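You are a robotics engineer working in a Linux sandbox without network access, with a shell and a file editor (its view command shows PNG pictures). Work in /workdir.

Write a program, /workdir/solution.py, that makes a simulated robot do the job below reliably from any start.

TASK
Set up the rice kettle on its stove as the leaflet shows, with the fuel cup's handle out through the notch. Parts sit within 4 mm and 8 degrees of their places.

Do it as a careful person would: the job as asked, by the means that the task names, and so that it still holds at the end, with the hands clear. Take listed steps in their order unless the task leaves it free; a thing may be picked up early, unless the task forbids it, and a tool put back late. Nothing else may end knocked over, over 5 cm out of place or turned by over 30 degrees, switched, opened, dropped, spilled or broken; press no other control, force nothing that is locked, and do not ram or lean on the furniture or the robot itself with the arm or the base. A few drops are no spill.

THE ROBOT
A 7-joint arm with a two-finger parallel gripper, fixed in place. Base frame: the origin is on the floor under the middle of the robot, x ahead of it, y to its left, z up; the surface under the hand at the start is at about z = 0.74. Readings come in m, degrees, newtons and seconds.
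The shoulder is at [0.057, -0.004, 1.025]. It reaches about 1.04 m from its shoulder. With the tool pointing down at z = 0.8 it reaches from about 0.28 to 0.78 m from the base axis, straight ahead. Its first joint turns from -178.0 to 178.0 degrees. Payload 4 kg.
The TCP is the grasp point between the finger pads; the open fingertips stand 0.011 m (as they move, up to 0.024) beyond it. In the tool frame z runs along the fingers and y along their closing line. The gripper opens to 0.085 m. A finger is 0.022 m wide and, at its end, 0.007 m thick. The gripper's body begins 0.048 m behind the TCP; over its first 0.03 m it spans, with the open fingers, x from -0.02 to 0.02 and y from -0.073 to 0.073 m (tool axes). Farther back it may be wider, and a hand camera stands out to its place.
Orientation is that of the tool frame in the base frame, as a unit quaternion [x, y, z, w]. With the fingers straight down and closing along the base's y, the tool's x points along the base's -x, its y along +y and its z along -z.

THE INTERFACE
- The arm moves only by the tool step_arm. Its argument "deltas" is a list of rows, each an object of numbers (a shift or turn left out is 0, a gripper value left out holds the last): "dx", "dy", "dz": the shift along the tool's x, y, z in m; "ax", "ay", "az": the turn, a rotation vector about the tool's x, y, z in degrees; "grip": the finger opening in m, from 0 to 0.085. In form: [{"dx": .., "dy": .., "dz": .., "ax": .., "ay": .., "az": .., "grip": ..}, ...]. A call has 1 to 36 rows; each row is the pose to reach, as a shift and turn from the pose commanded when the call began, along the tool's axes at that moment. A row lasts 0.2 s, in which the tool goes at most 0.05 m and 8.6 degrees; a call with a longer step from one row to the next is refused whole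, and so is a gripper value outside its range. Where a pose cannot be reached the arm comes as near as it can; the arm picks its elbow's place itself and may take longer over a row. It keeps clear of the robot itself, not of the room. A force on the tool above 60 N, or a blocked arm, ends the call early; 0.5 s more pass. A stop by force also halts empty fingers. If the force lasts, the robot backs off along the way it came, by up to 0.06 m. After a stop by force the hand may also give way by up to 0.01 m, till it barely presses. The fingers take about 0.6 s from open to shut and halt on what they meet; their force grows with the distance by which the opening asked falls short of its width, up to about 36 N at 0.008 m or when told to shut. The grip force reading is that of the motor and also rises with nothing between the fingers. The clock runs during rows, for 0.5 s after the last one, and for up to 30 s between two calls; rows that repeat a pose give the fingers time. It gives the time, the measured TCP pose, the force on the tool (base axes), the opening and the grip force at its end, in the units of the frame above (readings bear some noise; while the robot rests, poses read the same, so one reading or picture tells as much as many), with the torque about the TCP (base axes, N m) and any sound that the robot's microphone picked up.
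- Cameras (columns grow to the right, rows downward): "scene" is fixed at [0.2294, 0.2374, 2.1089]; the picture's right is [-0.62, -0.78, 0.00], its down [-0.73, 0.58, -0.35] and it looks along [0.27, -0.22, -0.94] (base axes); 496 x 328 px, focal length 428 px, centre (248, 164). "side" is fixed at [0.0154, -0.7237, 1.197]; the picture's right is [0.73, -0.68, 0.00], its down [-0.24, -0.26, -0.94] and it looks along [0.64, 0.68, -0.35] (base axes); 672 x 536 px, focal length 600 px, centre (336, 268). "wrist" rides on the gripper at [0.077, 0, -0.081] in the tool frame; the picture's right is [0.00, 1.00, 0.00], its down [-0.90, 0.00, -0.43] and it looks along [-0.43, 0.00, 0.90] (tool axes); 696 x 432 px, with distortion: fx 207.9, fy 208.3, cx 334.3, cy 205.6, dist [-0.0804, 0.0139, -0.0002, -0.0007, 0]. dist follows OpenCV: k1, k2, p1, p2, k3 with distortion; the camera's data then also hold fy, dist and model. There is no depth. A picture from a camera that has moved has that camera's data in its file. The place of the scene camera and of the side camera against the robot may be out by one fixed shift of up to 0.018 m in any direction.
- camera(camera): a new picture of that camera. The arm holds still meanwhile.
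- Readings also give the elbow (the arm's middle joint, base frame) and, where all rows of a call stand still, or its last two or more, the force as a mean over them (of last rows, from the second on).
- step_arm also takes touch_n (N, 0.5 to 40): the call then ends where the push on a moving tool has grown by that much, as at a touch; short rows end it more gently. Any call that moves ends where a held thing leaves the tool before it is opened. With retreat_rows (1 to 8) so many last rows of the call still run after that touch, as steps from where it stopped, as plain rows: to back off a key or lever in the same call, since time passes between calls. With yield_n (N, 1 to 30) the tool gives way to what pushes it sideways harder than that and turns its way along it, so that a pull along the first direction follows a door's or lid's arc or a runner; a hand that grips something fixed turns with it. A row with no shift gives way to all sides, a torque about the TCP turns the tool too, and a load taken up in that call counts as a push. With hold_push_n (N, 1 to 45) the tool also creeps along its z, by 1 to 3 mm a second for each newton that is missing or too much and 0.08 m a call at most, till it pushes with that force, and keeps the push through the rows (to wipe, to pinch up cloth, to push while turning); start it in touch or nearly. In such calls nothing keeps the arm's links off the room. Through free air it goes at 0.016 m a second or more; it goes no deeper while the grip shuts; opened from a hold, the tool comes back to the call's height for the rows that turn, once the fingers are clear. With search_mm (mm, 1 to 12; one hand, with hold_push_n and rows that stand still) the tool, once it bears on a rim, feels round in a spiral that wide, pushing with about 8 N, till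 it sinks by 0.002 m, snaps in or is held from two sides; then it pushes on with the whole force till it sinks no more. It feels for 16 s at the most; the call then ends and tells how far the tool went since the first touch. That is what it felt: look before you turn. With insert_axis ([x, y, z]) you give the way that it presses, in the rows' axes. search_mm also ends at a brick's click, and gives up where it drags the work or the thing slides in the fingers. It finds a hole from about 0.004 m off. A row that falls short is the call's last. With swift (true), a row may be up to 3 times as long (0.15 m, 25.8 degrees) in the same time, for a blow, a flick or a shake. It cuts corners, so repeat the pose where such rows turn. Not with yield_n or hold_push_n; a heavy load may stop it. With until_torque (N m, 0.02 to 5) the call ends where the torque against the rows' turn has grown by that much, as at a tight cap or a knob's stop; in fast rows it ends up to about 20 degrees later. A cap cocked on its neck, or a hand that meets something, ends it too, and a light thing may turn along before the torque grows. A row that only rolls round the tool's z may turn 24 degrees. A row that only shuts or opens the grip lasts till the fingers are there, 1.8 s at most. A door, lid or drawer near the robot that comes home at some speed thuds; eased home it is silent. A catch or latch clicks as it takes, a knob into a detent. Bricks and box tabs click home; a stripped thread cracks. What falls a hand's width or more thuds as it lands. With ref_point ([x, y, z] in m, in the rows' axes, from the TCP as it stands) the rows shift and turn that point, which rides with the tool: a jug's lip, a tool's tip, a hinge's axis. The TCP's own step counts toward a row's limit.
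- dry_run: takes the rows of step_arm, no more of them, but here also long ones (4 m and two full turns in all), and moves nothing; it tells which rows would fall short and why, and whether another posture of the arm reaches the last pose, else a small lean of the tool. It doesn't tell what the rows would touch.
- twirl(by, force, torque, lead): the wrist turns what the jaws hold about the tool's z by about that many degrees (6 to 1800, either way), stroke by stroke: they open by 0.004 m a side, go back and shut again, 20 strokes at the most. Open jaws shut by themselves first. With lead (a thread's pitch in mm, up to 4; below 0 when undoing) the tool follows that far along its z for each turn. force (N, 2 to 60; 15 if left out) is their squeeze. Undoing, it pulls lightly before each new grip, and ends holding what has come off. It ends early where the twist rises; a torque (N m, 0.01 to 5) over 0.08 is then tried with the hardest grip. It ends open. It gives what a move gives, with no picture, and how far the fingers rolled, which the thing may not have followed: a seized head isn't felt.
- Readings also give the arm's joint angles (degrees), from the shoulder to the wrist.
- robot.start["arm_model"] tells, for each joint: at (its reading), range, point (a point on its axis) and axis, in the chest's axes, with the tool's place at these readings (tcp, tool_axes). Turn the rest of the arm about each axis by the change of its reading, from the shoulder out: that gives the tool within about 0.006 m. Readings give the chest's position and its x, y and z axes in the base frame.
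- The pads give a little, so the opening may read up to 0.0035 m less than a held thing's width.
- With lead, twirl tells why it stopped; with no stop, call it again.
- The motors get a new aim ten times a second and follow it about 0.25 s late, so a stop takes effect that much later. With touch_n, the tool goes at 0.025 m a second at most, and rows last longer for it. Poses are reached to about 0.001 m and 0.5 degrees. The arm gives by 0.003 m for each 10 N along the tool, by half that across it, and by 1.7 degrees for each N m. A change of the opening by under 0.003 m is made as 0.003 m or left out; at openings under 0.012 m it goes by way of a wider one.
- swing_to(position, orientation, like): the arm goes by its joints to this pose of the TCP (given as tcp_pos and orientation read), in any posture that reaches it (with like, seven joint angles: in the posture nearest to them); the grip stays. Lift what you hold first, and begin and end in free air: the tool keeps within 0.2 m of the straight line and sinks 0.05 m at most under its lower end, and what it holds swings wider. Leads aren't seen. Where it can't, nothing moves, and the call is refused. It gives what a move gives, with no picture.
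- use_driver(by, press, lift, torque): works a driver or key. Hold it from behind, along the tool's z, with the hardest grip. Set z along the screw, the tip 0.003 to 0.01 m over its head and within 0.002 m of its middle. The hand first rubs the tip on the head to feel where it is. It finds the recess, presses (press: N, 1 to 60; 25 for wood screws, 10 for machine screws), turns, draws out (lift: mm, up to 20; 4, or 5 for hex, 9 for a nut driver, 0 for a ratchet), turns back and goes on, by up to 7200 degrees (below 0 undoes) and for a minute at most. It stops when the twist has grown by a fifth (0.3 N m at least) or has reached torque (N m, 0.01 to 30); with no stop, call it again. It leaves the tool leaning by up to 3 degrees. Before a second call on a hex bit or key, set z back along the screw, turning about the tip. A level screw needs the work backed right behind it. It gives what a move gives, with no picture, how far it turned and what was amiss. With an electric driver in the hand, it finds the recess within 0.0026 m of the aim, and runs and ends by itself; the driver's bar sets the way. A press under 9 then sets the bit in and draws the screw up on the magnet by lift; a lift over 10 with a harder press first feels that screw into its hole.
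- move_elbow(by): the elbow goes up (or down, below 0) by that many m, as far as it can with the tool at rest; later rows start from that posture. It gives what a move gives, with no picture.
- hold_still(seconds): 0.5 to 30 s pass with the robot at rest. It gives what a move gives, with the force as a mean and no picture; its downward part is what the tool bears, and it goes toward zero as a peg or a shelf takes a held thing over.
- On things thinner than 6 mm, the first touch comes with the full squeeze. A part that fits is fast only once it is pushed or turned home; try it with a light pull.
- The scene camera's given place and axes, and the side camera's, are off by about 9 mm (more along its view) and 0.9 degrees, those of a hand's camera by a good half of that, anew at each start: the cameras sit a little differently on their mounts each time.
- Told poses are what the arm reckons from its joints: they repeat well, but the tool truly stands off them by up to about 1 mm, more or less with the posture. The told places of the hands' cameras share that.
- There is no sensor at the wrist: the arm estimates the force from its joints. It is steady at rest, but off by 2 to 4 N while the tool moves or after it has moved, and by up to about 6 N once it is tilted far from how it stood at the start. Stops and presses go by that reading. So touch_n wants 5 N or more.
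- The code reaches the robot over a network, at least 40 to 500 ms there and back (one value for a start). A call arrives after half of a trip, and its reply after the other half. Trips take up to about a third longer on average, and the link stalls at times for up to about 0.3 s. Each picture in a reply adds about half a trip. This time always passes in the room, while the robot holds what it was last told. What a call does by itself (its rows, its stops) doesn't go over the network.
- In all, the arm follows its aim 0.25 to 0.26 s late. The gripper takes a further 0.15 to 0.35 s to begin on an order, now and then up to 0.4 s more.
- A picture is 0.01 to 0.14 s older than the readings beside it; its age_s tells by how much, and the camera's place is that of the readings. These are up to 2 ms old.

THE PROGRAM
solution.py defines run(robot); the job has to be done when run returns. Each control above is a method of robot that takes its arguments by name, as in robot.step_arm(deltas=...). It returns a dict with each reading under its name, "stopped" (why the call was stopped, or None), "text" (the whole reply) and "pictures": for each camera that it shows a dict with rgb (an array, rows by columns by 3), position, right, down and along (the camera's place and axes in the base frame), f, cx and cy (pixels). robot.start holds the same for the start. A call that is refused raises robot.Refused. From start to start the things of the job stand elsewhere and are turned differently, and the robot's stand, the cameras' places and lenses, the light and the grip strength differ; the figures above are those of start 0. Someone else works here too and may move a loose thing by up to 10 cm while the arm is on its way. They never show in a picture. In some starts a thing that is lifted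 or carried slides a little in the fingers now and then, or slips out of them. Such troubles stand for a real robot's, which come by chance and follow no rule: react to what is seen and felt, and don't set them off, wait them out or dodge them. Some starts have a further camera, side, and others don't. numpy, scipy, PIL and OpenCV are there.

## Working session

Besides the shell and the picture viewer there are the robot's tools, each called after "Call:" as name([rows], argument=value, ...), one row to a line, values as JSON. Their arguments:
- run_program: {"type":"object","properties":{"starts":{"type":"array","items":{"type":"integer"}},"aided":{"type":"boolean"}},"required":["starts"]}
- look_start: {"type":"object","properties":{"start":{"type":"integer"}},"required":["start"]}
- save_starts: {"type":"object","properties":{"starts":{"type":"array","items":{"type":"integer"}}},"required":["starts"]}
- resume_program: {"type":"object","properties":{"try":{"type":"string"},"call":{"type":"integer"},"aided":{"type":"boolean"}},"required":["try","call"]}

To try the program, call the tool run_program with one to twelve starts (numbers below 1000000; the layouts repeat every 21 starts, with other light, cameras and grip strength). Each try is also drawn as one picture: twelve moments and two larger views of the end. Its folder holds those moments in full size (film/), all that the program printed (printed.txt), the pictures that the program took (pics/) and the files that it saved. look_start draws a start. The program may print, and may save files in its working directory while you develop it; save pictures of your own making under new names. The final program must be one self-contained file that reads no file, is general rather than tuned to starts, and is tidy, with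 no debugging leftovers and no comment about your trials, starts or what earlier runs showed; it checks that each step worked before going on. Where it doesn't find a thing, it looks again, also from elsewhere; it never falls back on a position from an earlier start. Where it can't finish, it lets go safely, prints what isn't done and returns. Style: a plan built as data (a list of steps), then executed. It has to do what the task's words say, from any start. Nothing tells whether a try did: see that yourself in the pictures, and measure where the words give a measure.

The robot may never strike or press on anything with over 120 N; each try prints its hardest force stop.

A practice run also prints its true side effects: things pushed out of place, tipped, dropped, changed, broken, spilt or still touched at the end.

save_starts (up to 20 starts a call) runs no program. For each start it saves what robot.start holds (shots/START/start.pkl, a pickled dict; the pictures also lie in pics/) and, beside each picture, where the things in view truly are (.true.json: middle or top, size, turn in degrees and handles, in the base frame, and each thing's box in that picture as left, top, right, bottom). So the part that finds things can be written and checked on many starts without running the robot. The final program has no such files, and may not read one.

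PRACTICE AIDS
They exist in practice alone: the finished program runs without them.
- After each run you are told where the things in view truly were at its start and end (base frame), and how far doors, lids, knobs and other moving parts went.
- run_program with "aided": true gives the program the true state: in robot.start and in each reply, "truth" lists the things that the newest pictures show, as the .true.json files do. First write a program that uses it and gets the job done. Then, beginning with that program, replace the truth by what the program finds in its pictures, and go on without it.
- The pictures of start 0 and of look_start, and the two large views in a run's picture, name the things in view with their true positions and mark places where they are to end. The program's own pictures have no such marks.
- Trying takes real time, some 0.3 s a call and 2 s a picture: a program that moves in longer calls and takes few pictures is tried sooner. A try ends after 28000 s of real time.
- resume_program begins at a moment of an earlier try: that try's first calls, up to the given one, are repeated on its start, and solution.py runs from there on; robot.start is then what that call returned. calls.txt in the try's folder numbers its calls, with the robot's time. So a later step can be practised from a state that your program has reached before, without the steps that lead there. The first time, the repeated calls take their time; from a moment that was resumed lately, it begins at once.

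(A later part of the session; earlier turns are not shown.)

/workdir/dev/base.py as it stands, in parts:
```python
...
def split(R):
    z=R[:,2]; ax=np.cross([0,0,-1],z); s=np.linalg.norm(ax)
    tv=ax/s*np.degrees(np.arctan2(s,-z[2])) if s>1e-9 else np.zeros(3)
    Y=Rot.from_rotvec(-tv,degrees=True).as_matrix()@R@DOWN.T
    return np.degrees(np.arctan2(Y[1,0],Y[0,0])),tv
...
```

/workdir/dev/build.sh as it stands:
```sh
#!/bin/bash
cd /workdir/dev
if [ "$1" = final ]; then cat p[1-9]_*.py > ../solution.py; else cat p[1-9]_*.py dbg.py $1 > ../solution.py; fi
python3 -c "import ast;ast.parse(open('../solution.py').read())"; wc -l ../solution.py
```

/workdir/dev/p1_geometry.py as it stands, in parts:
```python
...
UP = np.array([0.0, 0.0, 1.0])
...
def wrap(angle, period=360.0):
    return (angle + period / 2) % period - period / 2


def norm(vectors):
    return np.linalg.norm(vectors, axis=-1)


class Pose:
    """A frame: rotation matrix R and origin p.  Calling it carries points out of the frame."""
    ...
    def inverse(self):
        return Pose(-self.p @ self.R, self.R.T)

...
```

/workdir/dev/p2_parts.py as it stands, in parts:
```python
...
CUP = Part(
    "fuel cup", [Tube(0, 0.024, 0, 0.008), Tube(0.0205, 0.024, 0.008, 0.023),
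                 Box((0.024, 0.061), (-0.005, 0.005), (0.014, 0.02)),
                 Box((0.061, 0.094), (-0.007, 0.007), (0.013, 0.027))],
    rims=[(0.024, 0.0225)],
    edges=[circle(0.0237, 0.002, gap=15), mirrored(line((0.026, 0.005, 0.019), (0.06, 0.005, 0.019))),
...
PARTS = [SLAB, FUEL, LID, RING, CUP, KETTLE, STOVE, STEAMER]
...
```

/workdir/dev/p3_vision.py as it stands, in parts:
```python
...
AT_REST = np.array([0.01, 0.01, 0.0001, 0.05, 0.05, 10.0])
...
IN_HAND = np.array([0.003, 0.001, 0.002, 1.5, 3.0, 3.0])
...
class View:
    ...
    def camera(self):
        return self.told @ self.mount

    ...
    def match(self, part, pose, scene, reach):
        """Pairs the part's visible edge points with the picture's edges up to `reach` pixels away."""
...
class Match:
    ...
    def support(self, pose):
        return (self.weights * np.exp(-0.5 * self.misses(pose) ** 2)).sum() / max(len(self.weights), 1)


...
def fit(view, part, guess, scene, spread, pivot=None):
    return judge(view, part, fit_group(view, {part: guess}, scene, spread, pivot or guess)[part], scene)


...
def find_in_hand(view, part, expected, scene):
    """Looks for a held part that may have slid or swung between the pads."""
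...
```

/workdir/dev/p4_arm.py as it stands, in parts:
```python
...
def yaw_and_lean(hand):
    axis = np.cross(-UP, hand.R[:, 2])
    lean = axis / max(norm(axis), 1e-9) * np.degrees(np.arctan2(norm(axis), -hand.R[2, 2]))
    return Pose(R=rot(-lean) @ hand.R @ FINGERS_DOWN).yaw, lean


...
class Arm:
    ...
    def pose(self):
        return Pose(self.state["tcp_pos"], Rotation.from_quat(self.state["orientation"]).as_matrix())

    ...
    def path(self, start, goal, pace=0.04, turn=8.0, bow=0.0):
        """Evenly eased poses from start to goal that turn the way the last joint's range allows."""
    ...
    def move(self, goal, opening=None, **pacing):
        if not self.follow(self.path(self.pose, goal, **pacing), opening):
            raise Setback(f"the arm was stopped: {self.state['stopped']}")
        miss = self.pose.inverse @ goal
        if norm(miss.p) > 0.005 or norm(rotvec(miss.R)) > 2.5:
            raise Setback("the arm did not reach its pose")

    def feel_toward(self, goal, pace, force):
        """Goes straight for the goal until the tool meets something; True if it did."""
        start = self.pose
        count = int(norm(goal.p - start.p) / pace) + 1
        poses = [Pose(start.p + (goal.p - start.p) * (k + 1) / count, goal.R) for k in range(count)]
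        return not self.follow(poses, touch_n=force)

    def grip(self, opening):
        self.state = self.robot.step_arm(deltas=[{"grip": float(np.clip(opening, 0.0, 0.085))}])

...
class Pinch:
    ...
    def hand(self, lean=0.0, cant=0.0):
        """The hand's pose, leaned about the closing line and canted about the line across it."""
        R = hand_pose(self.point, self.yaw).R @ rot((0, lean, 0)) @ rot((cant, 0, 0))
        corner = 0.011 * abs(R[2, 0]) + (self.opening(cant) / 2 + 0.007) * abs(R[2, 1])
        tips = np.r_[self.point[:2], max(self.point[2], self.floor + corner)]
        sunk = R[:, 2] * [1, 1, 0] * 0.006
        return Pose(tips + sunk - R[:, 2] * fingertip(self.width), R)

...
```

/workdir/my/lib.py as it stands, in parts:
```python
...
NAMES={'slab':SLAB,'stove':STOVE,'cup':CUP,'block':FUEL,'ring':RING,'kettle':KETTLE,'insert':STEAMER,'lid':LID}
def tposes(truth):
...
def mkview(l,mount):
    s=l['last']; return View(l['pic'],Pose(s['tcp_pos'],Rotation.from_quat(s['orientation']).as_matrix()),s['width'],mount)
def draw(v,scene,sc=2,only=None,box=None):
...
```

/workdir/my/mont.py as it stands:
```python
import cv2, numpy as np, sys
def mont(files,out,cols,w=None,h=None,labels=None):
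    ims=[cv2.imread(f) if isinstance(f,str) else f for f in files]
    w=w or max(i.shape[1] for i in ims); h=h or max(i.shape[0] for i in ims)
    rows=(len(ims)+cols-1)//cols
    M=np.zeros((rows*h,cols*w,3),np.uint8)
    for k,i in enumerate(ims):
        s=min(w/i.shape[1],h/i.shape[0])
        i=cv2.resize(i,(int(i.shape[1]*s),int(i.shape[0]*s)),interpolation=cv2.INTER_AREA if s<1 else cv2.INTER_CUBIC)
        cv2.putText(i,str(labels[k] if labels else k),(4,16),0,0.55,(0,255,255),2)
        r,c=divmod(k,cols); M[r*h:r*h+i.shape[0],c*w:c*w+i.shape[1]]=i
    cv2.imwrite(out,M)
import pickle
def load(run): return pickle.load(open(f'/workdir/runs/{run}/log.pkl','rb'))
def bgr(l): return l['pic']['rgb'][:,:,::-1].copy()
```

```bash
cd /workdir/runs; cat > /workdir/my/tr.sh <<'E'
#!/bin/bash
# tr.sh run from to
awk -v a=${2:-0} -v b=${3:-9999} '$1>=a && $1<=b' /workdir/runs/$1/trace.txt | sed -e 's/the force on the tool changed by as much as was asked.*\] *\(0\.[0-9]* \[\)/touch \1/' -e 's/; the commanded pose now lies on the row.s line, as far along as the tool got//' -e 's/the force on the tool changed by as much as was asked/touch/' -e 's/ \+/ /g' | cut -c1-160
E
chmod +x /workdir/my/tr.sh; T=/workdir/my/tr.sh; for s in 0 1 4 7 8 9; do echo == $s; grep -n SETBACK 008_start$s/trace.txt | head -6 | cut -c1-120; done; $T 008_start0 38 150 | grep -v survey
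```

```text
== 0
37: 51   100s SETBACK pick the fingers did not close on the fuel cup
62: 86   176s SETBACK pick the arm did not reach its pose
114:151   297s SETBACK seat the fuel block did not sink into its place
== 1
46: 63   122s SETBACK inspect the fuel cup does not sit in its place
59: 95   181s SETBACK search the fuel cup was not found
72:123   238s SETBACK search the fuel cup was not found
85:153   297s SETBACK search the fuel cup was not found
98:182   357s SETBACK search the fuel cup was not found
111:212   418s SETBACK search the fuel cup was not found
== 4
25: 32    74s SETBACK measure_held the stove is not seen in the hand
55: 83   166s SETBACK inspect the fuel cup does not sit in its place
134:215   474s SETBACK search the fuel cup was not found
147:244   541s SETBACK search the fuel cup was not found
160:274   608s SETBACK search the fuel cup was not found
173:302   675s SETBACK search the fuel cup was not found
== 7
108:162   291s SETBACK seat the steamer slipped out of the fingers
== 8
75:119   209s SETBACK seat the fuel block slipped out of the fingers
142:209   350s SETBACK seat the kettle did not sink into its place
167:249   416s SETBACK seat the kettle did not sink into its place
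189:287   476s SETBACK measure_held the steamer is not seen in the hand
214:326   539s SETBACK seat the steamer did not sink into its place
239:369   612s SETBACK seat the steamer did not sink into its place
== 9
67: 97   182s SETBACK pick the fingers did not close on the ring
119:167   296s SETBACK measure_held the steamer is not seen in the hand
 40 80s pic 12 inspect:stove
 40 80s stack True [-1.4 0.98 0. ] err [-2.2 1.1 -0.2]
 40 80s inspect stove [ 0.2 -0.3 -0. ] -1.2 q0.65 s0.63 err [-1. -0.2 -0.2] 1.8
 43 85s pic 13 locate:fuel cup
 43 85s locate fuel cup [0.5844 0.3037 0.7400 y19.1 t0.0] err [-0.5 0.1 -0. ] 0.1 q0.77 s0.63
 48 95s pic 14 pick:fuel cup
 48 95s refresh True fuel cup [0.5844 0.3031 0.7400 y19.1 t0.0] err [-0.5 -0.5 -0. ] 0.1 q0.77 s0.69
 51 100s SETBACK pick the fingers did not close on the fuel cup
 62 121s mount [ 1.5 -1.77 -4.27] [-0.34 0.06 -0.53] leaflet [0.8500 -0.0600 0.7400 y-179.0 t0.0]
 62 121s slab [0.5328 0.0121 0.7398 y-7.7 t0.0]
 62 121s stove [0.5330 0.0118 0.7518 y179.8 t0.0]
 62 121s fuel block [0.5190 -0.2613 0.7400 y0.1 t0.0]
 62 121s lid [0.6724 -0.1979 0.7400 y52.3 t0.0]
 62 121s ring [0.7234 0.1702 0.7400 y1.5 t0.0]
 62 121s fuel cup [0.6515 0.3483 0.7400 y18.2 t0.0]
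 62 121s kettle [0.4842 -0.1610 0.7400 y0.2 t0.0]
 62 121s steamer [0.7540 -0.3944 0.7400 y-0.1 t0.0]
 66 134s pic 19 locate:fuel cup
 66 134s locate fuel cup [0.6513 0.3480 0.7400 y18.0 t0.0] err [-0.4 -0.2 -0. ] 0.0 q0.77 s0.64
 70 142s pic 20 bring_near:fuel cup/pick
 70 142s refresh True fuel cup [0.6510 0.3475 0.7400 y18.2 t0.0] err [-0.7 -0.7 -0. ] 0.2 q0.76 s0.68
 75 149s pic 21 bring_near:fuel cup/pick
 75 149s held [-1.3 0.3 0.9] [-0. -0.3 0.4] q0.77 s0.35 w 0.0481 err [ 1.1 -0.3 -0.8] -0.3
 75 149s pick fuel cup True J [27.0, 67.1, -11.6, 41.1, 11.5, 72.5, 118.3] lean 0
 77 155s # stopped in row 12: touch 0.0481 [0.3, 0.0, -1.8]
 84 168s pic 22 locate:fuel cup
 84 168s locate fuel cup [0.5914 0.3479 0.7400 y17.9 t0.0] err [-0.3 -0.2 -0. ] -0.1 q0.77 s0.65
 86 176s # out of reach, approached as far as the arm can: row 27 (row 27: joint 7 at its end (1 is at the shoulder); short by 0.003 m and 4.0 degrees) [0.6595,
 86 176s SETBACK pick the arm did not reach its pose
 98 199s mount [ 1.5 -1.77 -4.27] [-0.34 0.06 -0.53] leaflet [0.8500 -0.0600 0.7400 y-179.0 t0.0]
 98 199s slab [0.5328 0.0121 0.7398 y-7.7 t0.0]
 98 199s stove [0.5330 0.0118 0.7518 y179.8 t0.0]
 98 199s fuel block [0.5189 -0.2610 0.7400 y0.0 t0.0]
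 98 199s lid [0.6726 -0.1977 0.7400 y52.3 t0.0]
 98 199s ring [0.7235 0.1703 0.7400 y1.5 t0.0]
 98 199s fuel cup [0.5914 0.3483 0.7400 y18.0 t0.0]
 98 199s kettle [0.4842 -0.1613 0.7400 y0.0 t0.0]
 98 199s steamer [0.7541 -0.3941 0.7400 y-0.1 t0.0]
101 210s pic 27 locate:fuel cup
101 210s locate fuel cup [0.5914 0.3480 0.7400 y17.9 t0.0] err [-0.3 -0.2 -0. ] -0.1 q0.77 s0.65
105 219s pic 28 pick:fuel cup
105 219s refresh True fuel cup [0.5913 0.3476 0.7400 y17.8 t0.0] err [-0.4 -0.6 -0. ] -0.2 q0.77 s0.69
110 227s pic 29 pick:fuel cup
110 227s held [-0. -0.1 0.4] [-0. -0.2 0.2] q0.87 s0.51 w 0.0141 err [ 0.1 0.3 -0.2] -0.4
110 227s pick fuel cup True J [28.5, 72.8, -14.2, 27.1, 13.6, 80.9, 162.8] lean 0
114 238s pic 30 seat:fuel cup
114 238s held [-0.3 -0.6 -0.2] [-0. 0. -0.2] q0.74 s0.50 w 0.0141 err [-0.2 -0. 0.8] -0.3
114 238s stack True [ 0.3 0.73 -0. ] err [-0.7 0.5 -0.2] 1.8
117 246s # stopped in row 8: touch 0.0141 [-0.9, 0.5, -0.6]
117 246s seated fuel cup [ 0.6 -0.6 0.2] [-0.9, 0.5, -0.6]
121 251s pic 31 inspect:fuel cup
121 251s stack True [-0.32 -0.35 -0.01] err [-1. 0.2 -0.2] 0.9
121 251s inspect fuel cup [ 0.8 0. -0. ] 0.9 q0.48 s0.52 err [-0.2 0.2 -0.2] -0.2
124 255s pic 32 locate:fuel block
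124 255s locate fuel block [0.5192 -0.2617 0.7400 y0.4 t0.0] err [-0.8 0.3 -0. ] q0.71 s0.68
127 262s pic 33 pick:fuel block
127 262s refresh True fuel block [0.5189 -0.2618 0.7400 y0.4 t0.0] err [-1.1 0.2 -0. ] q0.67 s0.75
132 269s pic 34 pick:fuel block
132 269s held [-0.3 -0.7 -0.1] [ 0.2 1. -0. ] q0.63 s0.46 w 0.0355 err [-0.3 0.1 0.1]
132 269s pick fuel block True J [-37.0, 45.3, -11.9, 87.2, 10.8, 48.6, 111.4] lean 0
136 276s pic 35 seat:fuel block
136 276s held [ 3.4 0.1 -9.7] [ 0.1 -17.2 0.3] q0.71 s0.46 w 0.0355 err [-2.5 3.3 9.7]
136 276s stack True [ 0.53 -0.87 -0. ] err [ 0.3 -0.7 -0.2] -0.2
138 280s # stopped in row 5: touch 0.0355 [0.2, -0.1, -1.1]
140 282s pic 36 seat:fuel block
140 282s held [ 1. 0.1 -0.1] [0. 0.5 0.2] q0.67 s0.43 w 0.0355 err [-3.4 4.3 16.5]
140 282s stack True [-0.11 -0.22 -0. ] err [-0.8 1.3 -0.2] 1.8
142 285s # stopped in row 4: touch 0.0355 [-1.6, 0.7, -0.1]
144 287s pic 37 seat:fuel block
144 287s held [-0.2 -0.2 -0.2] [ 0.1 0.1 -0.2] q0.66 s0.49 w 0.0355 err [-3. 4.4 16.1]
144 287s stack True [-0.02 -0.25 -0. ] err [-0.8 1.1 -0.2] 1.8
146 290s # stopped in row 4: touch 0.0355 [-2.3, 1.7, 0.1]
148 291s pic 38 seat:fuel block
148 291s held [ 0.3 -0.1 0.1] [ 0. -0. -0.1] q0.66 s0.49 w 0.0355 err [-3.1 5.2 16.1]
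148 291s stack True [ 0.01 0.13 -0. ] err [-0.8 1.2 -0.2] 1.8
150 295s # stopped in row 5: touch 0.0355 [-0.3, 0.0, -1.3]
```

```bash
cd /workdir/my; cat > sh.py <<'E'
# usage: sh.py run cols scale box idx...   draws truth (green) and the program's belief (red) 
import sys
from lib import *
BY={p.name:p for p in PARTS}
def belief(l):
    sc={BY[n]:Pose(*q) for n,q in l['scene'].items()}
    v=mkview(l,Pose(*l['mount']))
    if l['held']: sc[BY[l['held'][0]]]=v.hand@Pose(*l['held'][1])
    return v,sc
if __name__=='__main__':
    run,cols,sc,box=sys.argv[1],int(sys.argv[2]),int(sys.argv[3]),sys.argv[4]
    box=tuple(map(int,box.split(','))) if ',' in box else None
    L=load(run); ims=[]; labs=[]
    for a in sys.argv[5:]:
        raw=a.endswith('r'); l=L[int(a.rstrip('r'))]; v,s=belief(l)
        ims.append(draw(v,{} if raw else s,sc,box=box)); labs.append(a)
    mont(ims,'o.png',cols,labels=labs)
E
python3 sh.py 008_start0 3 2 230,100,450,330 34r 35r 36r 34 35 36; python3 - <<'E'
import sys; sys.path.insert(0,'/workdir/my')
from mont import *
L=load('008_start0')
for i in (34,35,36):
    print(L[i]['last']['tcp_pos'],[t for t in L[i]['truth'] if 'block' in t['name']])
E
```

```text
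[0.5192, -0.2618, 0.8055] [{'name': 'blue fuel block', 'centre': [0.519, -0.262, 0.775], 'size': [0.036, 0.036, 0.03], 'yaw': -6.0, 'tilt': 1, 'foot_top_z': [0.76, 0.791]}]
[0.5329, 0.0132, 0.8385] [{'name': 'blue fuel block', 'centre': [0.534, 0.012, 0.808], 'size': [0.036, 0.036, 0.03], 'yaw': 23.0, 'tilt': 1, 'foot_top_z': [0.793, 0.824]}]
[0.5404, -0.0, 0.8274] [{'name': 'blue fuel block', 'centre': [0.537, 0.008, 0.798], 'size': [0.036, 0.036, 0.03], 'yaw': 23.0, 'tilt': 16, 'foot_top_z': [0.778, 0.818]}]
```

View /workdir/my/o.png

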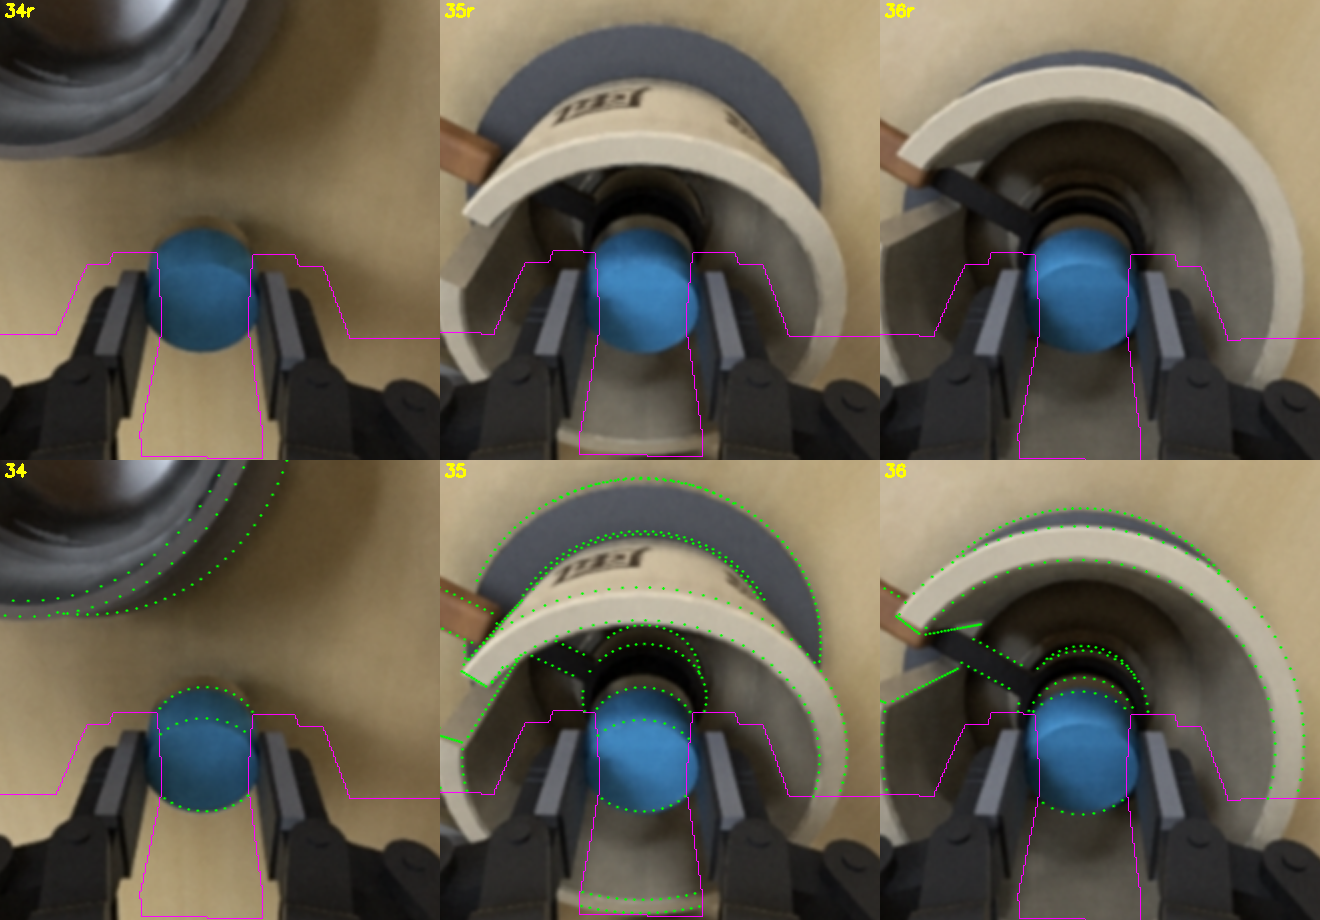

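```bash
cd /workdir/my; cat > slides.py <<'E'
import sys,os
from lib import *
for run in sorted(sum((glob.glob(f'/workdir/runs/{p}*') for p in sys.argv[1:]),[])):
    run=os.path.basename(run); L=load(run); prev=None
    for i,l in enumerate(L):
        if not l['held']: prev=None; continue
        t=[t for t in l['truth'] or [] if NAMES.get(t['name'].split()[-1]) and NAMES[t['name'].split()[-1]].name==l['held'][0]]
        if not t: print(run,i,'not in view',l['held'][0]); continue
        t=t[0]; s=l['last']; H=Pose(s['tcp_pos'],Rotation.from_quat(s['orientation']).as_matrix())
        c=H.inverse(np.array(t['centre'])); cur=(c,t.get('tilt',0),wrap(t['yaw']-yaw_and_lean(H)[0]))
        if prev is None:
            part=[p for p in PARTS if p.name==l['held'][0]][0]
            e=Pose(*l['held'][1])(np.array([0.035*(part is CUP),0,part.height/2])); 
            if norm(c-e)>0.0035: print(run,i,l['tag'],'first',((c-e)*1e3).round(1),'tilt',cur[1],'w',s['width'])
        elif norm(c-prev[0])>0.003 or abs(wrap(cur[2]-prev[2]))>3: print(run,i,l['tag'],((c-prev[0])*1e3).round(1),'tilt',prev[1],cur[1],'yaw',round(wrap(cur[2]-prev[2])),'w',s['width'])
        prev=cur
E
python3 slides.py 008; T=./tr.sh; echo; $T 008_start1 50 64;  $T 008_start4 17 84 | grep -v survey | grep -v "y.*t0.0\]$"
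```

```text
008_start4 11 seat:stove [ 0.1 -0.5  6.7] tilt 1 0 yaw 1 w 0.0071
008_start7 21 seat:fuel block [-0.1  0.4  3.6] tilt 0 1 yaw -1 w 0.0353
008_start8 19 seat:fuel cup [-0.3 -1.1  4.1] tilt 0 4 yaw 0 w 0.0139
008_start8 45 seat:kettle [-0.7 -0.3  8.3] tilt 1 1 yaw -1 w 0.0053
008_start8 92 seat:steamer [-0.2 -0.4  3.3] tilt 0 1 yaw 0 w 0.0156

 52 100s pic 15 pick:fuel cup
 52 100s held [ 0.2 -0.1 0.5] [-0. -0.3 -0. ] q0.85 s0.51 w 0.0139 err [-0.3 0.3 -0.6] 0.0
 52 100s pick fuel cup True J [35.6, 57.8, -9.3, 60.8, 9.0, 62.0, 84.3] lean 0
 56 108s pic 16 seat:fuel cup
 56 108s held [ 0.3 0.4 -1. ] [0. 0.6 0.4] q0.68 s0.51 w 0.0139 err [ 0.3 -0.6 0.7] -0.4
 56 108s stack True [ 0.59 -0.14 -0. ] err [ 0.2 -0.1 -0.1] 0.6
 59 117s seated fuel cup [ 1.4 0.4 -0.6] [-1.2, 0.2, 6.7]
 63 122s pic 17 inspect:fuel cup
 63 122s stack True [-0.23 -0.18 -0.01] err [-0. -0.3 -0.1] -0.2
 63 122s SETBACK inspect the fuel cup does not sit in its place
 19 38s pic 7 take_stock/calibrate_on
 21 54s pic 8 locate:stove
 21 54s locate stove [0.4263 0.0352 0.7400 y-172.2 t0.0] err [-0.7 0.2 -0. ] 0.8 q0.51 s0.63
 23 58s pic 9 pick:stove
 23 58s refresh True stove [0.4260 0.0354 0.7400 y-172.5 t0.0] err [-1. 0.4 -0. ] 0.5 q0.53 s0.59
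 28 66s pic 10 pick:stove
 28 66s held [-0.5 -0.7 0.6] [ 0.2 -0.3 0.1] q0.50 s0.34 w 0.0071 err [-0.8 0.1 0.4] 0.5
 28 66s pick stove True J [8.4, 23.6, -4.1, 124.7, 2.8, 32.1, 38.3] lean 0
 32 74s pic 11 seat:stove
 32 74s SETBACK measure_held the stove is not seen in the hand
 36 83s # stopped in row 8: touch 0.0071 [0.1, 0.5, -1.9]
 41 91s pic 12 locate:stove
 41 91s locate stove [0.5230 0.0329 0.7400 y179.7 t0.0] err [-1. -0.1 -0. ] -0.3 q0.55 s0.63
 43 95s pic 13 pick:stove
 43 95s refresh True stove [0.5229 0.0329 0.7400 y179.7 t0.0] err [-1.1 -0.1 -0. ] -0.3 q0.58 s0.53
 48 103s pic 14 pick:stove
 48 103s held [-0. 0.5 1.5] [-0.5 -0.1 0.1] q0.47 s0.34 w 0.0092 err [-1.1 -0.2 -0.1] -0.3
 48 103s pick stove True J [9.6, 33.2, 16.3, 106.1, -12.5, 42.7, -17.2] lean 0
 52 111s pic 15 seat:stove
 52 111s held [0.8 0.3 1. ] [-0.1 0.5 0.1] q0.49 s0.34 w 0.0088 err [ 0.2 -0.3 -0.3] 2.1
 52 111s stack True [0.36 0. 0. ] err [-0.6 -0.1 -0.3]
 55 117s # stopped in row 10: touch 0.0088 [-0.3, 0.5, -1.0]
 55 117s seated stove [ 1. 0.3 -0.3] [-0.3, 0.5, -1.0]
 59 122s pic 16 inspect:stove
 59 122s stack True [-0.47 0.74 0. ] err [-1. 0.6 -0.3]
 59 122s inspect stove [ 0.4 0.1 -0. ] -1.0 q0.60 s0.62 err [-0.7 0.8 -0.3] 1.0
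 62 127s pic 17 locate:fuel cup
 62 127s locate fuel cup [0.4738 0.2469 0.7400 y140.0 t0.0] err [-0. 0.4 -0. ] -0.0 q0.72 s0.73
 67 135s pic 18 pick:fuel cup
 67 135s refresh True fuel cup [0.4737 0.2466 0.7400 y140.0 t0.0] err [-0.1 0.1 -0. ] -0.0 q0.75 s0.69
 72 143s pic 19 pick:fuel cup
 72 143s held [-0.3 -0.2 0.8] [-0. -0.5 0.2] q0.79 s0.51 w 0.0139 err [-0.2 0.1 -0.8] -0.2
 72 143s pick fuel cup True J [51.3, 40.3, 17.7, 102.4, -17.9, 40.5, -63.9] lean 0
 76 151s pic 20 seat:fuel cup
 76 151s held [-0.1 -0. 0.1] [0. 0.1 0. ] q0.70 s0.49 w 0.0139 err [-0.2 0.5 -0.1] -0.1
 76 151s stack True [ 0.2 -0.2 -0. ] err [-0.5 0.6 -0.3] 0.7
 79 160s seated fuel cup [ 1.5 0.9 -0.3] [-2.4, 0.3, 4.6]
 83 166s pic 21 inspect:fuel cup
 83 166s stack True [-0.19 -0.03 -0. ] err [-0.7 0.5 -0.3] -0.1
 83 166s SETBACK inspect the fuel cup does not sit in its place
```

```bash
cd /workdir/my; cat > a2.py <<'E'
from sh import *
ims=[];labs=[]
for run,i in (('008_start4',11),('008_start1',17),('008_start4',21)):
    l=load(run)[i]; v,s=belief(l); ims.append(draw(v,{},2,box=(210,30,460,300))); labs.append(f'{run[4:]} {i}')
for run,i in (('008_start4',11),('008_start1',17),('008_start4',21)):
    l=load(run)[i]; v,s=belief(l); T=tposes(l['truth'])
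    if l['held']:
        p=BY[l['held'][0]]; r=find_in_hand(v,p,s[p],{}); print(r.quality,r.shown,r.pose.p-T[p].p,r.pose.tilt); s[p]=r.pose
        r=fit(v,p,T[p],{},IN_HAND); print(r.quality,r.shown,r.pose.p-T[p].p)
    else:
        r=fit(v,CUP,s[CUP],s,AT_REST); print(r.quality,r.shown,r.pose.p-T[CUP].p, v.match(CUP,r.pose,s,1.5).support(r.pose))
    ims.append(draw(v,s,2,box=(210,30,460,300))); labs.append('')
mont(ims,'o.png',3,labels=labs)
E
python3 a2.py
```

```text
0.2843865674575311 0.3472222222222222 [-1.74105083e-04 -3.33715418e-05 -9.63914230e-04] 0.4057150603322849
0.2839697573086381 0.34953703703703703 [-3.27326377e-04  9.80869476e-05 -6.78316835e-04]
0.36861755186858647 0.5211267605633803 [ 0.00069259 -0.00074828 -0.00069507] 0.36861755186858647
0.38390356477853554 0.5140845070422535 [-0.0005766   0.00025557 -0.0005997 ] 0.38390356477853554
```

View /workdir/my/o.png

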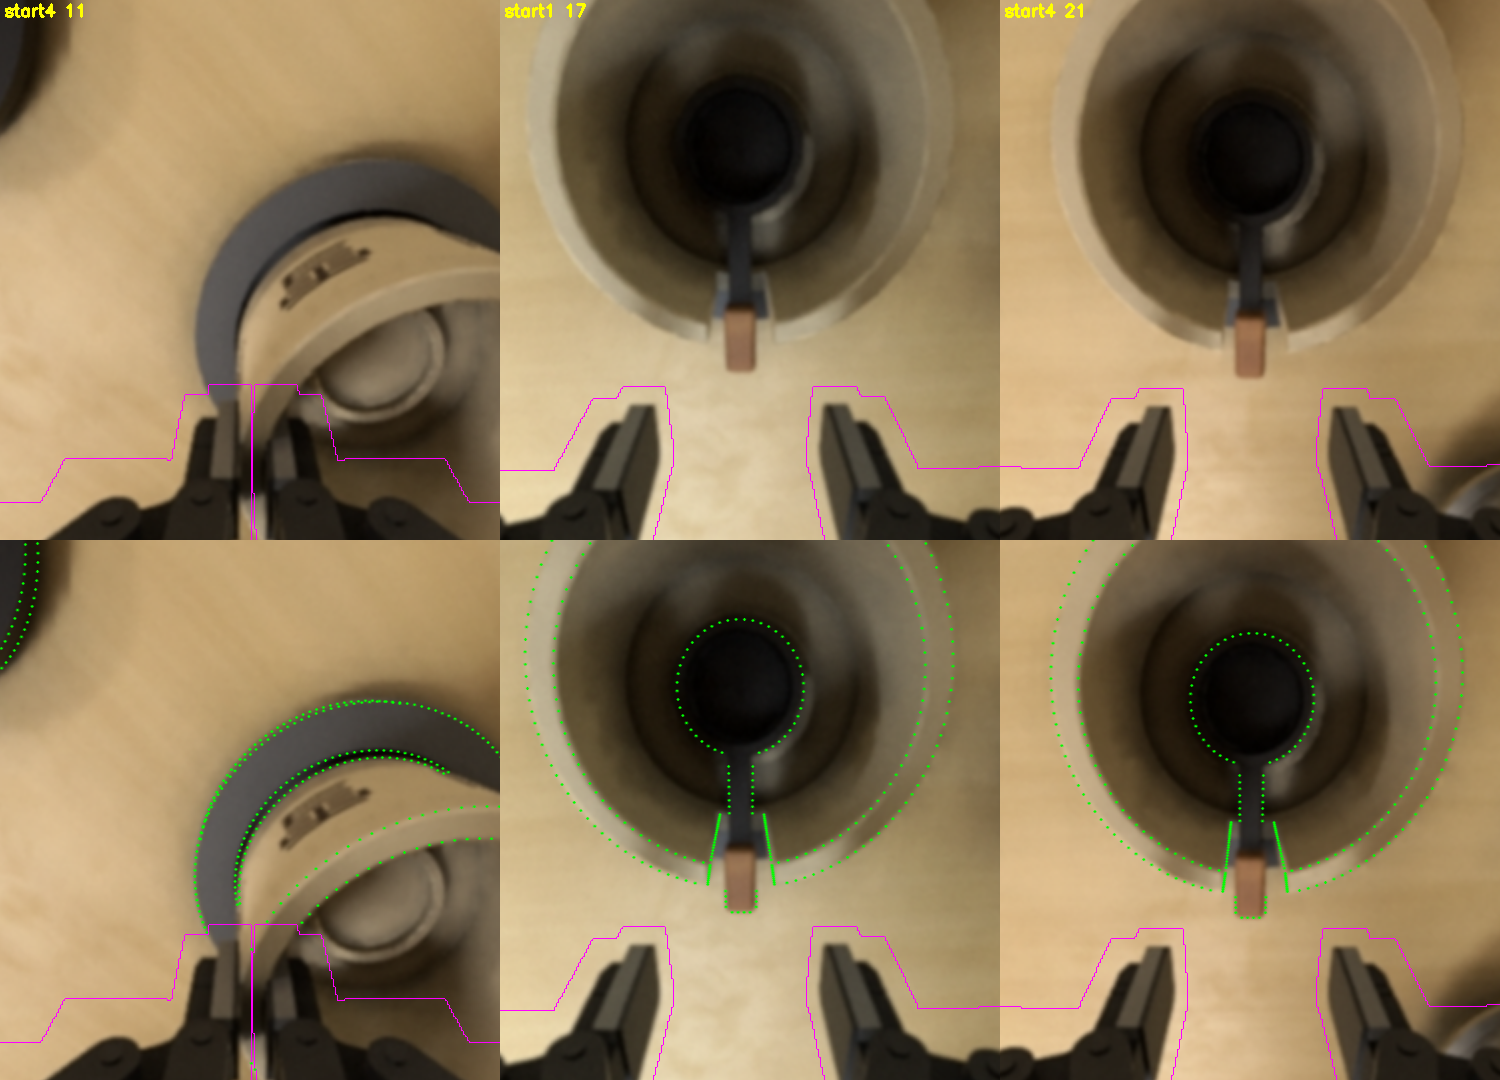

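```bash
cd /workdir/my; T=./tr.sh; $T 008_start8 17 210 | grep -v survey | grep -v "y.*t0.0\]$" | grep -v 'locate\|refresh\|pic.*pick'; python3 - <<'E'
from mont import *
L=load('008_start8')
for i,l in enumerate(L[:50]):
    t=[t for t in l['truth'] if 'clay' in t['name']]
    if t and i>10: print(i,t[0]['centre'],t[0].get('tilt'),end=' | ')
E
```

```text
 19 33s pic 7 take_stock/calibrate_on
 29 62s held [ 0.2 -0.1 0.6] [-0.5 -0.2 0.2] q0.56 s0.34 w 0.0091 err [ 0.3 -0.4 -0.1] 1.1
 29 62s pick stove True J [35.7, 44.6, -10.9, 81.7, 9.8, 54.4, 111.9] lean 0
 33 72s pic 11 seat:stove
 33 72s held [-0.2 0. 0.3] [ 0.2 0.5 -0.4] q0.54 s0.34 w 0.0091 err [-0.2 -0.4 -0.2] 1.9
 33 72s stack True [0.18 0.32 0. ] err [-0.5 -0.7 -0.3]
 36 77s # stopped in row 9: touch 0.0091 [-1.0, 2.6, -0.3]
 36 77s seated stove [ 0. -0.4 -0.2] [-1.0, 2.6, -0.3]
 40 82s pic 12 inspect:stove
 40 82s stack True [-0.49 0.15 0. ] err [-0.9 -0.5 -0.3]
 40 82s inspect stove [ 0.3 -0.7 -0. ] -0.5 q0.62 s0.56 err [-0.7 -0.2 -0.3] 1.0
 52 99s held [ 0.2 -0.7 0.3] [ 0. -0.1 0.4] q0.52 s0.65 w 0.048 err [ 0.6 -0.4 -0.5] -0.6
 52 99s pick fuel cup True J [45.8, 66.7, 20.2, 43.4, -18.5, 62.1, -3.7] lean 10
 54 105s # stopped in row 11: touch 0.048 [-1.8, 0.2, 0.2]
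 70 128s held [0.3 0.1 1. ] [-0. -0.5 0. ] q0.85 s0.51 w 0.0139 err [ 0.1 -0.6 -0.6] -0.5
 70 128s pick fuel cup True J [33.7, 64.1, -11.2, 46.7, 11.0, 69.9, 119.9] lean 0
 74 138s pic 19 seat:fuel cup
 74 138s held [0.2 0.7 0.6] [-0.1 8.2 0.5] q0.77 s0.49 w 0.0139 err [ 0.2 -1.2 7.1] -0.7
 74 138s stack True [-0.34 -0.13 -0. ] err [-1. -0.3 -0.3] 0.7
 77 146s # stopped in row 5: touch 0.0139 [-1.2, 0.1, 1.7]
 79 149s pic 20 seat:fuel cup
 79 149s held [ 1.4 -0.1 2.4] [-0. -1.4 -0.2] q0.73 s0.51 w 0.0139 err [-0.1 -0.1 4.3] -0.3
 79 149s stack True [ 0.17 -0.24 -0. ] err [-0.8 -0.6 -0.3] 0.7
 82 158s seated fuel cup [ 0.8 0.2 -4.9] [-3.2, 2.3, 3.4]
 86 162s pic 21 inspect:fuel cup
 86 162s stack True [-0.27 0.25 -0. ] err [-1.1 -0.3 -0.3] -0.1
 86 162s inspect fuel cup [ 0.9 -0.6 0. ] 0.8 q0.49 s0.51 err [ 0.8 -0.8 -0.3] -0.3
100 181s held [-0.7 -0.3 -7.5] [ -0.3 -18.4 -0.5] q0.48 s0.36 w 0.036 err [-2.5 -0.3 7.4]
100 181s pick fuel block True J [-11.2, 61.3, 14.2, 54.2, -12.2, 55.7, -6.8] lean 10
103 187s # stopped in row 5: touch 0.036 [-0.5, 1.3, 2.6]
118 207s held [ 0.5 -0.2 -0.1] [0.1 1.5 0. ] q0.57 s0.49 w 0.036 err [ 0. -0.3 0.6]
118 207s pick fuel block True J [-24.6, 57.6, 9.9, 58.0, -8.8, 65.2, 4.4] lean 0
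119 209s # stopped in row 6: the held thing left the tool; the commanded pose is now the measured one [0.6188, -0.3069, 0.8957] 0.0245 [-0.4, 0.7, 1.2]
119 209s SETBACK seat the fuel block slipped out of the fingers
142 244s held [ 0.7 -0.1 0. ] [-0. 1.7 -0. ] q0.59 s0.46 w 0.0353 err [ 0.1 -0.6 0.2]
142 244s pick fuel block True J [-27.7, 57.6, 4.1, 57.6, -3.9, 65.1, 2.0] lean 0
146 252s pic 35 seat:fuel block
146 252s held [ 0.1 0.2 -0.4] [-0.1 0.3 0. ] q0.65 s0.44 w 0.0353 err [-0.4 0.2 1.5]
146 252s stack True [ 0.73 -0.08 0.01] err [ 1.5 -0.8 -0.3] 0.3
149 258s # stopped in row 10: touch 0.0353 [0.1, 2.4, 1.7]
149 258s seated fuel block [ 0.5 -0. 1.1] [0.1, 2.4, 1.7]
153 262s pic 36 inspect:fuel block
153 262s stack True [-0.2 0.46 0.01] err [ 0.3 -0.4 -0.3] 0.2
153 262s inspect fuel block [ 0.3 -0.7 -0. ] 0.0 q0.74 s0.75 err [-0.4 -0.3 -0.3]
166 281s held [-0.3 -1.4 0.3] [ 0.5 -0.2 0.1] q0.70 s0.41 w 0.0175 err [-0.3 -1. 1.8]
166 281s pick ring True J [15.3, 59.8, -18.3, 59.4, 17.6, 63.3, 107.6] lean 0
170 287s pic 40 seat:ring
170 287s held [-0. -0.4 0.1] [0.4 0.1 0.1] q0.67 s0.41 w 0.0175 err [-0.2 -0.8 1.7]
170 287s stack True [ 0.49 -0.96 0. ] err [ 0.1 -1.3 -0.2]
173 293s # stopped in row 11: touch 0.0175 [-0.5, 3.9, 2.5]
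173 293s seated ring [1. 1.4 2.4] [-0.5, 3.9, 2.5]
177 298s pic 41 inspect:ring
177 298s stack True [ 0.8 1.14 -0. ] err [-0.1 -4.1 -3.2]
177 298s inspect ring [ 0.2 -1.4 0. ] 0.0 q0.38 s0.65 err [-0. -1.2 1.8]
186 312s held [ 0.2 -0.7 0.6] [ 0.3 -0.1 -0.2] q0.54 s0.42 w 0.0053 err [-1.4 -0.5 1.7]
186 312s pick kettle True J [-10.9, 36.9, 15.2, 99.5, -13.2, 45.2, 12.2] lean 0
190 320s pic 45 seat:kettle
190 320s held [ 1.1 -1. 9.7] [ 0.7 0.5 -0.3] q0.54 s0.46 w 0.0053 err [ 0.8 -0.1 0.3]
190 320s stack True [-0.75 -0.33 -0. ] err [-0.8 -1.5 1.8]
193 325s # stopped in row 6: touch 0.0053 [-1.0, 1.4, 0.8]
195 327s pic 46 seat:kettle
195 327s held [ 3.1 -0.2 -1.9] [-0.3 3.1 0.2] q0.58 s0.45 w 0.0053 err [ 2.2 -0.2 4.3]
195 327s stack True [-0.37 -0.15 -0. ] err [-1.2 -1.7 2.8]
198 333s # stopped in row 7: touch 0.0053 [-4.9, 1.0, 1.1]
200 335s pic 47 seat:kettle
200 335s held [ 3.6 0.5 -0.8] [-0.5 3. -0.1] q0.59 s0.46 w 0.0053 err [2.2 0. 5.1]
200 335s stack True [ 0.22 0.08 -0. ] err [-0.9 -1.6 2.8]
203 341s # stopped in row 5: touch 0.0053 [-1.2, -0.3, -0.8]
205 343s pic 48 seat:kettle
205 343s held [ 1.2 0.2 -0.7] [-0.4 1.4 0.2] q0.57 s0.46 w 0.0053 err [ 1.3 -0.8 3. ]
205 343s stack True [-0.21 -0.06 0. ] err [-1.2 -1.6 2.8]
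208 348s # stopped in row 5: touch 0.0053 [-0.4, 1.9, -0.2]
209 350s SETBACK seat the kettle did not sink into its place
11 [0.678, 0.098, 0.81] 0 | 12 [0.678, 0.098, 0.792] 0 | 13 [0.678, 0.098, 0.792] 0 | 14 [0.678, 0.098, 0.792] 0 | 15 [0.678, 0.098, 0.792] 0 | 16 [0.678, 0.098, 0.792] 0 | 17 [0.678, 0.098, 0.792] 0 | 18 [0.678, 0.098, 0.792] 0 | 19 [0.678, 0.098, 0.792] 0 | 20 [0.678, 0.098, 0.792] 0 | 21 [0.678, 0.098, 0.792] 0 | 22 [0.678, 0.098, 0.792] 0 | 23 [0.678, 0.098, 0.792] 0 | 24 [0.678, 0.098, 0.792] 0 | 25 [0.678, 0.098, 0.792] 0 | 26 [0.678, 0.098, 0.792] 0 | 27 [0.678, 0.098, 0.792] 0 | 28 [0.678, 0.098, 0.792] 0 | 29 [0.678, 0.098, 0.792] 0 | 30 [0.678, 0.098, 0.792] 0 | 31 [0.678, 0.098, 0.792] 0 | 32 [0.678, 0.098, 0.792] 0 | 33 [0.678, 0.098, 0.792] 0 | 34 [0.678, 0.098, 0.792] 0 | 35 [0.678, 0.098, 0.792] 0 | 36 [0.678, 0.098, 0.792] 0 | 37 [0.678, 0.098, 0.792] 0 | 38 [0.678, 0.098, 0.792] 0 | 39 [0.678, 0.098, 0.792] 0 | 40 [0.678, 0.098, 0.792] 0 | 41 [0.681, 0.101, 0.796] 5 | 42 [0.681, 0.101, 0.796] 5 | 43 [0.681, 0.101, 0.796] 5 | 44 [0.681, 0.101, 0.796] 5 | 45 [0.681, 0.101, 0.796] 5 | 46 [0.681, 0.101, 0.796] 5 | 47 [0.681, 0.101, 0.796] 5 | 48 [0.681, 0.101, 0.796] 5 | 49 [0.681, 0.101, 0.796] 5 | 
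```

```bash
cd /workdir/my; cat > calls.py <<'E'
import pickle,sys
C=pickle.load(open(f'/workdir/runs/{sys.argv[1]}/calls.pkl','rb'))
for c in C:
    if int(sys.argv[2])<=c[0]<=int(sys.argv[3]): r=c[3]; print(c[0],c[1],c[2],r['time'],r['tcp_pos'],r['orientation'],r['width'],'F',r['wrist_force'],'T',r['ft_torque'],[round(a) for a in r['joint angles']],(r['stopped'] or '')[:18])
E
python3 calls.py 008_start8 168 177; python3 sh.py 008_start8 4 2 200,20,470,300 40r 40 41r 41
```

```text
168 step_arm {} 286.0 [0.6317, 0.0738, 0.8801] [0.518, 0.855, 0.007, 0.001] 0.0175 F [-1.0, 1.4, -1.1] T [-0.28, -0.21, 0.24] [-2, 45, -16, 72, 12, 64, 102] 
169 step_arm {} 287.4 [0.6311, 0.0743, 0.8718] [0.518, 0.855, 0.007, -0.004] 0.0175 F [-0.8, 0.9, -1.4] T [-0.23, -0.07, 0.07] [-2, 46, -16, 72, 12, 63, 102] 
171 step_arm {} 289.0 [0.6321, 0.0725, 0.8681] [0.518, 0.855, 0.01, 0.002] 0.0175 F [-1.1, 2.1, -1.1] T [-0.34, -0.06, 0.07] [-2, 46, -16, 73, 12, 62, 102] 
172 step_arm {'touch_n': 7.0} 290.2 [0.6318, 0.0737, 0.8612] [0.518, 0.855, 0.01, 0.002] 0.0175 F [-2.5, 1.4, -0.6] T [-0.17, -0.45, 0.2] [-2, 46, -16, 74, 13, 61, 102] 
173 step_arm {'touch_n': 7.0} 293.1 [0.6327, 0.0743, 0.8541] [0.517, 0.856, 0.014, 0.005] 0.0175 F [-0.5, 3.9, 2.5] T [-0.37, -0.47, 0.13] [-2, 46, -16, 75, 13, 59, 102] stopped in row 11:
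174 step_arm {} 294.2 [0.6322, 0.0735, 0.8527] [0.517, 0.856, 0.012, 0.003] 0.0252 F [-1.0, 1.2, 0.4] T [-0.14, -0.1, -0.05] [-2, 47, -16, 74, 13, 60, 102] 
175 step_arm {} 296.2 [0.6317, 0.0731, 0.8929] [0.517, 0.856, 0.012, 0.003] 0.0252 F [-1.4, 2.6, -0.3] T [-0.39, -0.25, -0.11] [-2, 44, -17, 72, 12, 65, 102] 
176 step_arm {} 297.9 [0.6317, 0.0732, 0.9327] [0.517, 0.856, 0.012, 0.003] 0.0504 F [-2.0, 3.5, -1.1] T [-0.48, -0.32, 0.06] [-2, 42, -18, 68, 12, 71, 103] 
```

View /workdir/my/o.png

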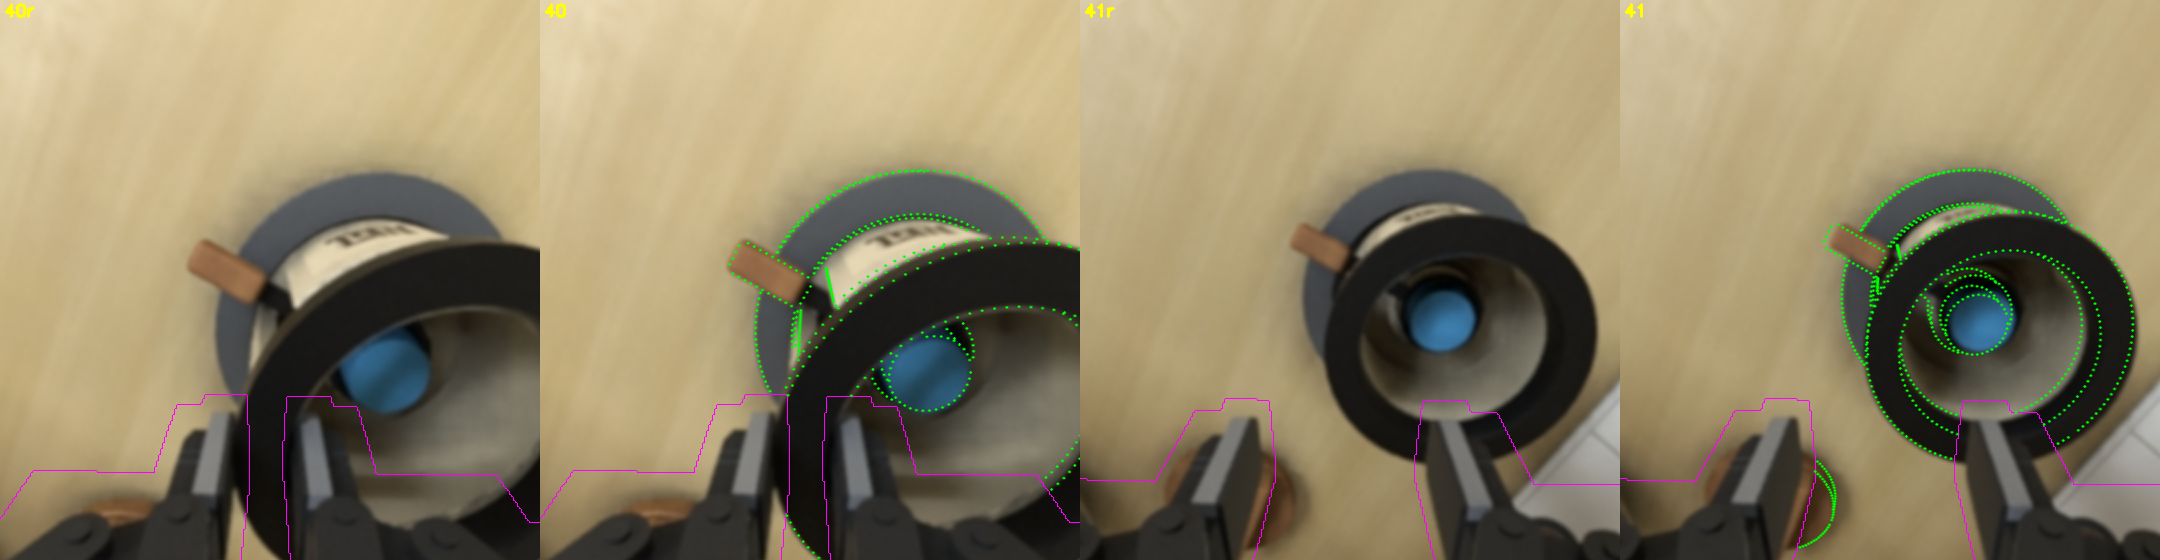

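```bash
cd /workdir/runs/008_start8; sed -n 170,178p calls.txt | cut -c1-400; cat > /workdir/dev/x1.py <<'E'

def run(robot):
    arm=Arm(robot)
    def show(tag):
        r=robot.camera(camera='wrist'); 
        print(tag,arm.state['tcp_pos'],arm.state['wrist_force'],arm.opening,[(t['name'].split()[-1],t['centre'],t.get('tilt')) for t in r['truth'] if t['name'].split()[-1] in('stove','ring')])
    show('start')
    arm.feel_toward(Pose((0.6318,0.0737,0.847),arm.pose.R),0.0015,7.0); show('touch')
    arm.grip(0.0255); show('open')
    for k in range(3):
        arm.move(arm.pose+0.006*UP,pace=0.012); show('up')
E
cd /workdir/dev; ./build.sh x1.py
```

```text
170 287.4 s camera
171 289.0 s step_arm
172 290.2 s step_arm
173 293.1 s step_arm
174 294.2 s step_arm
175 296.2 s step_arm
176 297.9 s step_arm
177 298.0 s camera
178 303.1 s step_arm
1259 ../solution.py
```

Call:
resume_program(try="008_start8", call=172, aided=true)

```text
start 8: the program ran to its end; ended at 299 s after 11 calls; force stops 0; side effects: none; picture: runs/009_start8/film.png
truly, at the start (base frame, m): round stove slab middle [0.678, 0.099, 0.749], turned -171.0 degrees; clay stove middle [0.45, 0.315, 0.78], turned 85.0 degrees; iron fuel cup middle [0.671, 0.45, 0.753], turned 73.0 degrees; blue fuel block middle [0.737, -0.216, 0.755], turned 62.0 degrees; iron stove ring middle [0.677, 0.29, 0.749], turned -65.0 degrees; flanged rice kettle middle [0.486, -0.207, 0.776], turned -170.0 degrees; steamer insert middle [0.415, -0.023, 0.755], turned 70.0 degrees; wooden kettle lid middle [0.63, -0.117, 0.761], turned 96.0 degrees
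truly, at the end (base frame, m): round stove slab middle [0.678, 0.099, 0.749], turned -171.0 degrees; clay stove middle [0.678, 0.098, 0.792], turned -93.0 degrees; iron fuel cup middle [0.643, 0.099, 0.773], turned -92.0 degrees; blue fuel block middle [0.679, 0.097, 0.783], turned 90.0 degrees; iron stove ring middle [0.678, 0.099, 0.833], turned -89.0 degrees; flanged rice kettle middle [0.486, -0.207, 0.776], turned -170.0 degrees; steamer insert middle [0.415, -0.023, 0.755], turned 70.0 degrees; wooden kettle lid middle [0.63, -0.117, 0.761], turned 96.0 degrees; leaflet middle [0.946, 0.072, 0.873], turned -91.0 degrees
start [0.6318, 0.0739, 0.8613] [-2.5, 1.4, -0.6] 0.0175 [('stove', [0.678, 0.098, 0.792], 0), ('ring', [0.678, 0.098, 0.841], 0)]
touch [0.6317, 0.0739, 0.8528] [-1.5, 2.9, 0.0] 0.0175 [('stove', [0.678, 0.098, 0.792], 0), ('ring', [0.678, 0.099, 0.833], 0)]
open [0.6316, 0.0739, 0.8528] [-1.3, 2.9, 0.0] 0.0252 [('stove', [0.678, 0.098, 0.792], 0), ('ring', [0.678, 0.099, 0.833], 0)]
up [0.6314, 0.0737, 0.859] [0.7, 1.3, -0.3] 0.0252 [('stove', [0.678, 0.098, 0.792], 0), ('ring', [0.678, 0.099, 0.833], 0)]
up [0.6318, 0.0738, 0.8645] [-1.6, 1.8, -0.4] 0.0252 [('stove', [0.678, 0.098, 0.792], 0), ('ring', [0.678, 0.099, 0.833], 0)]
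up [0.6315, 0.0739, 0.8705] [-1.5, 1.2, -0.2] 0.0252 [('stove', [0.678, 0.098, 0.792], 0), ('ring', [0.678, 0.099, 0.833], 0)]
```

```bash
cd /workdir/dev; sed -i '/feel_toward/d' x1.py; ./build.sh x1.py
```

```text
1258 ../solution.py
```

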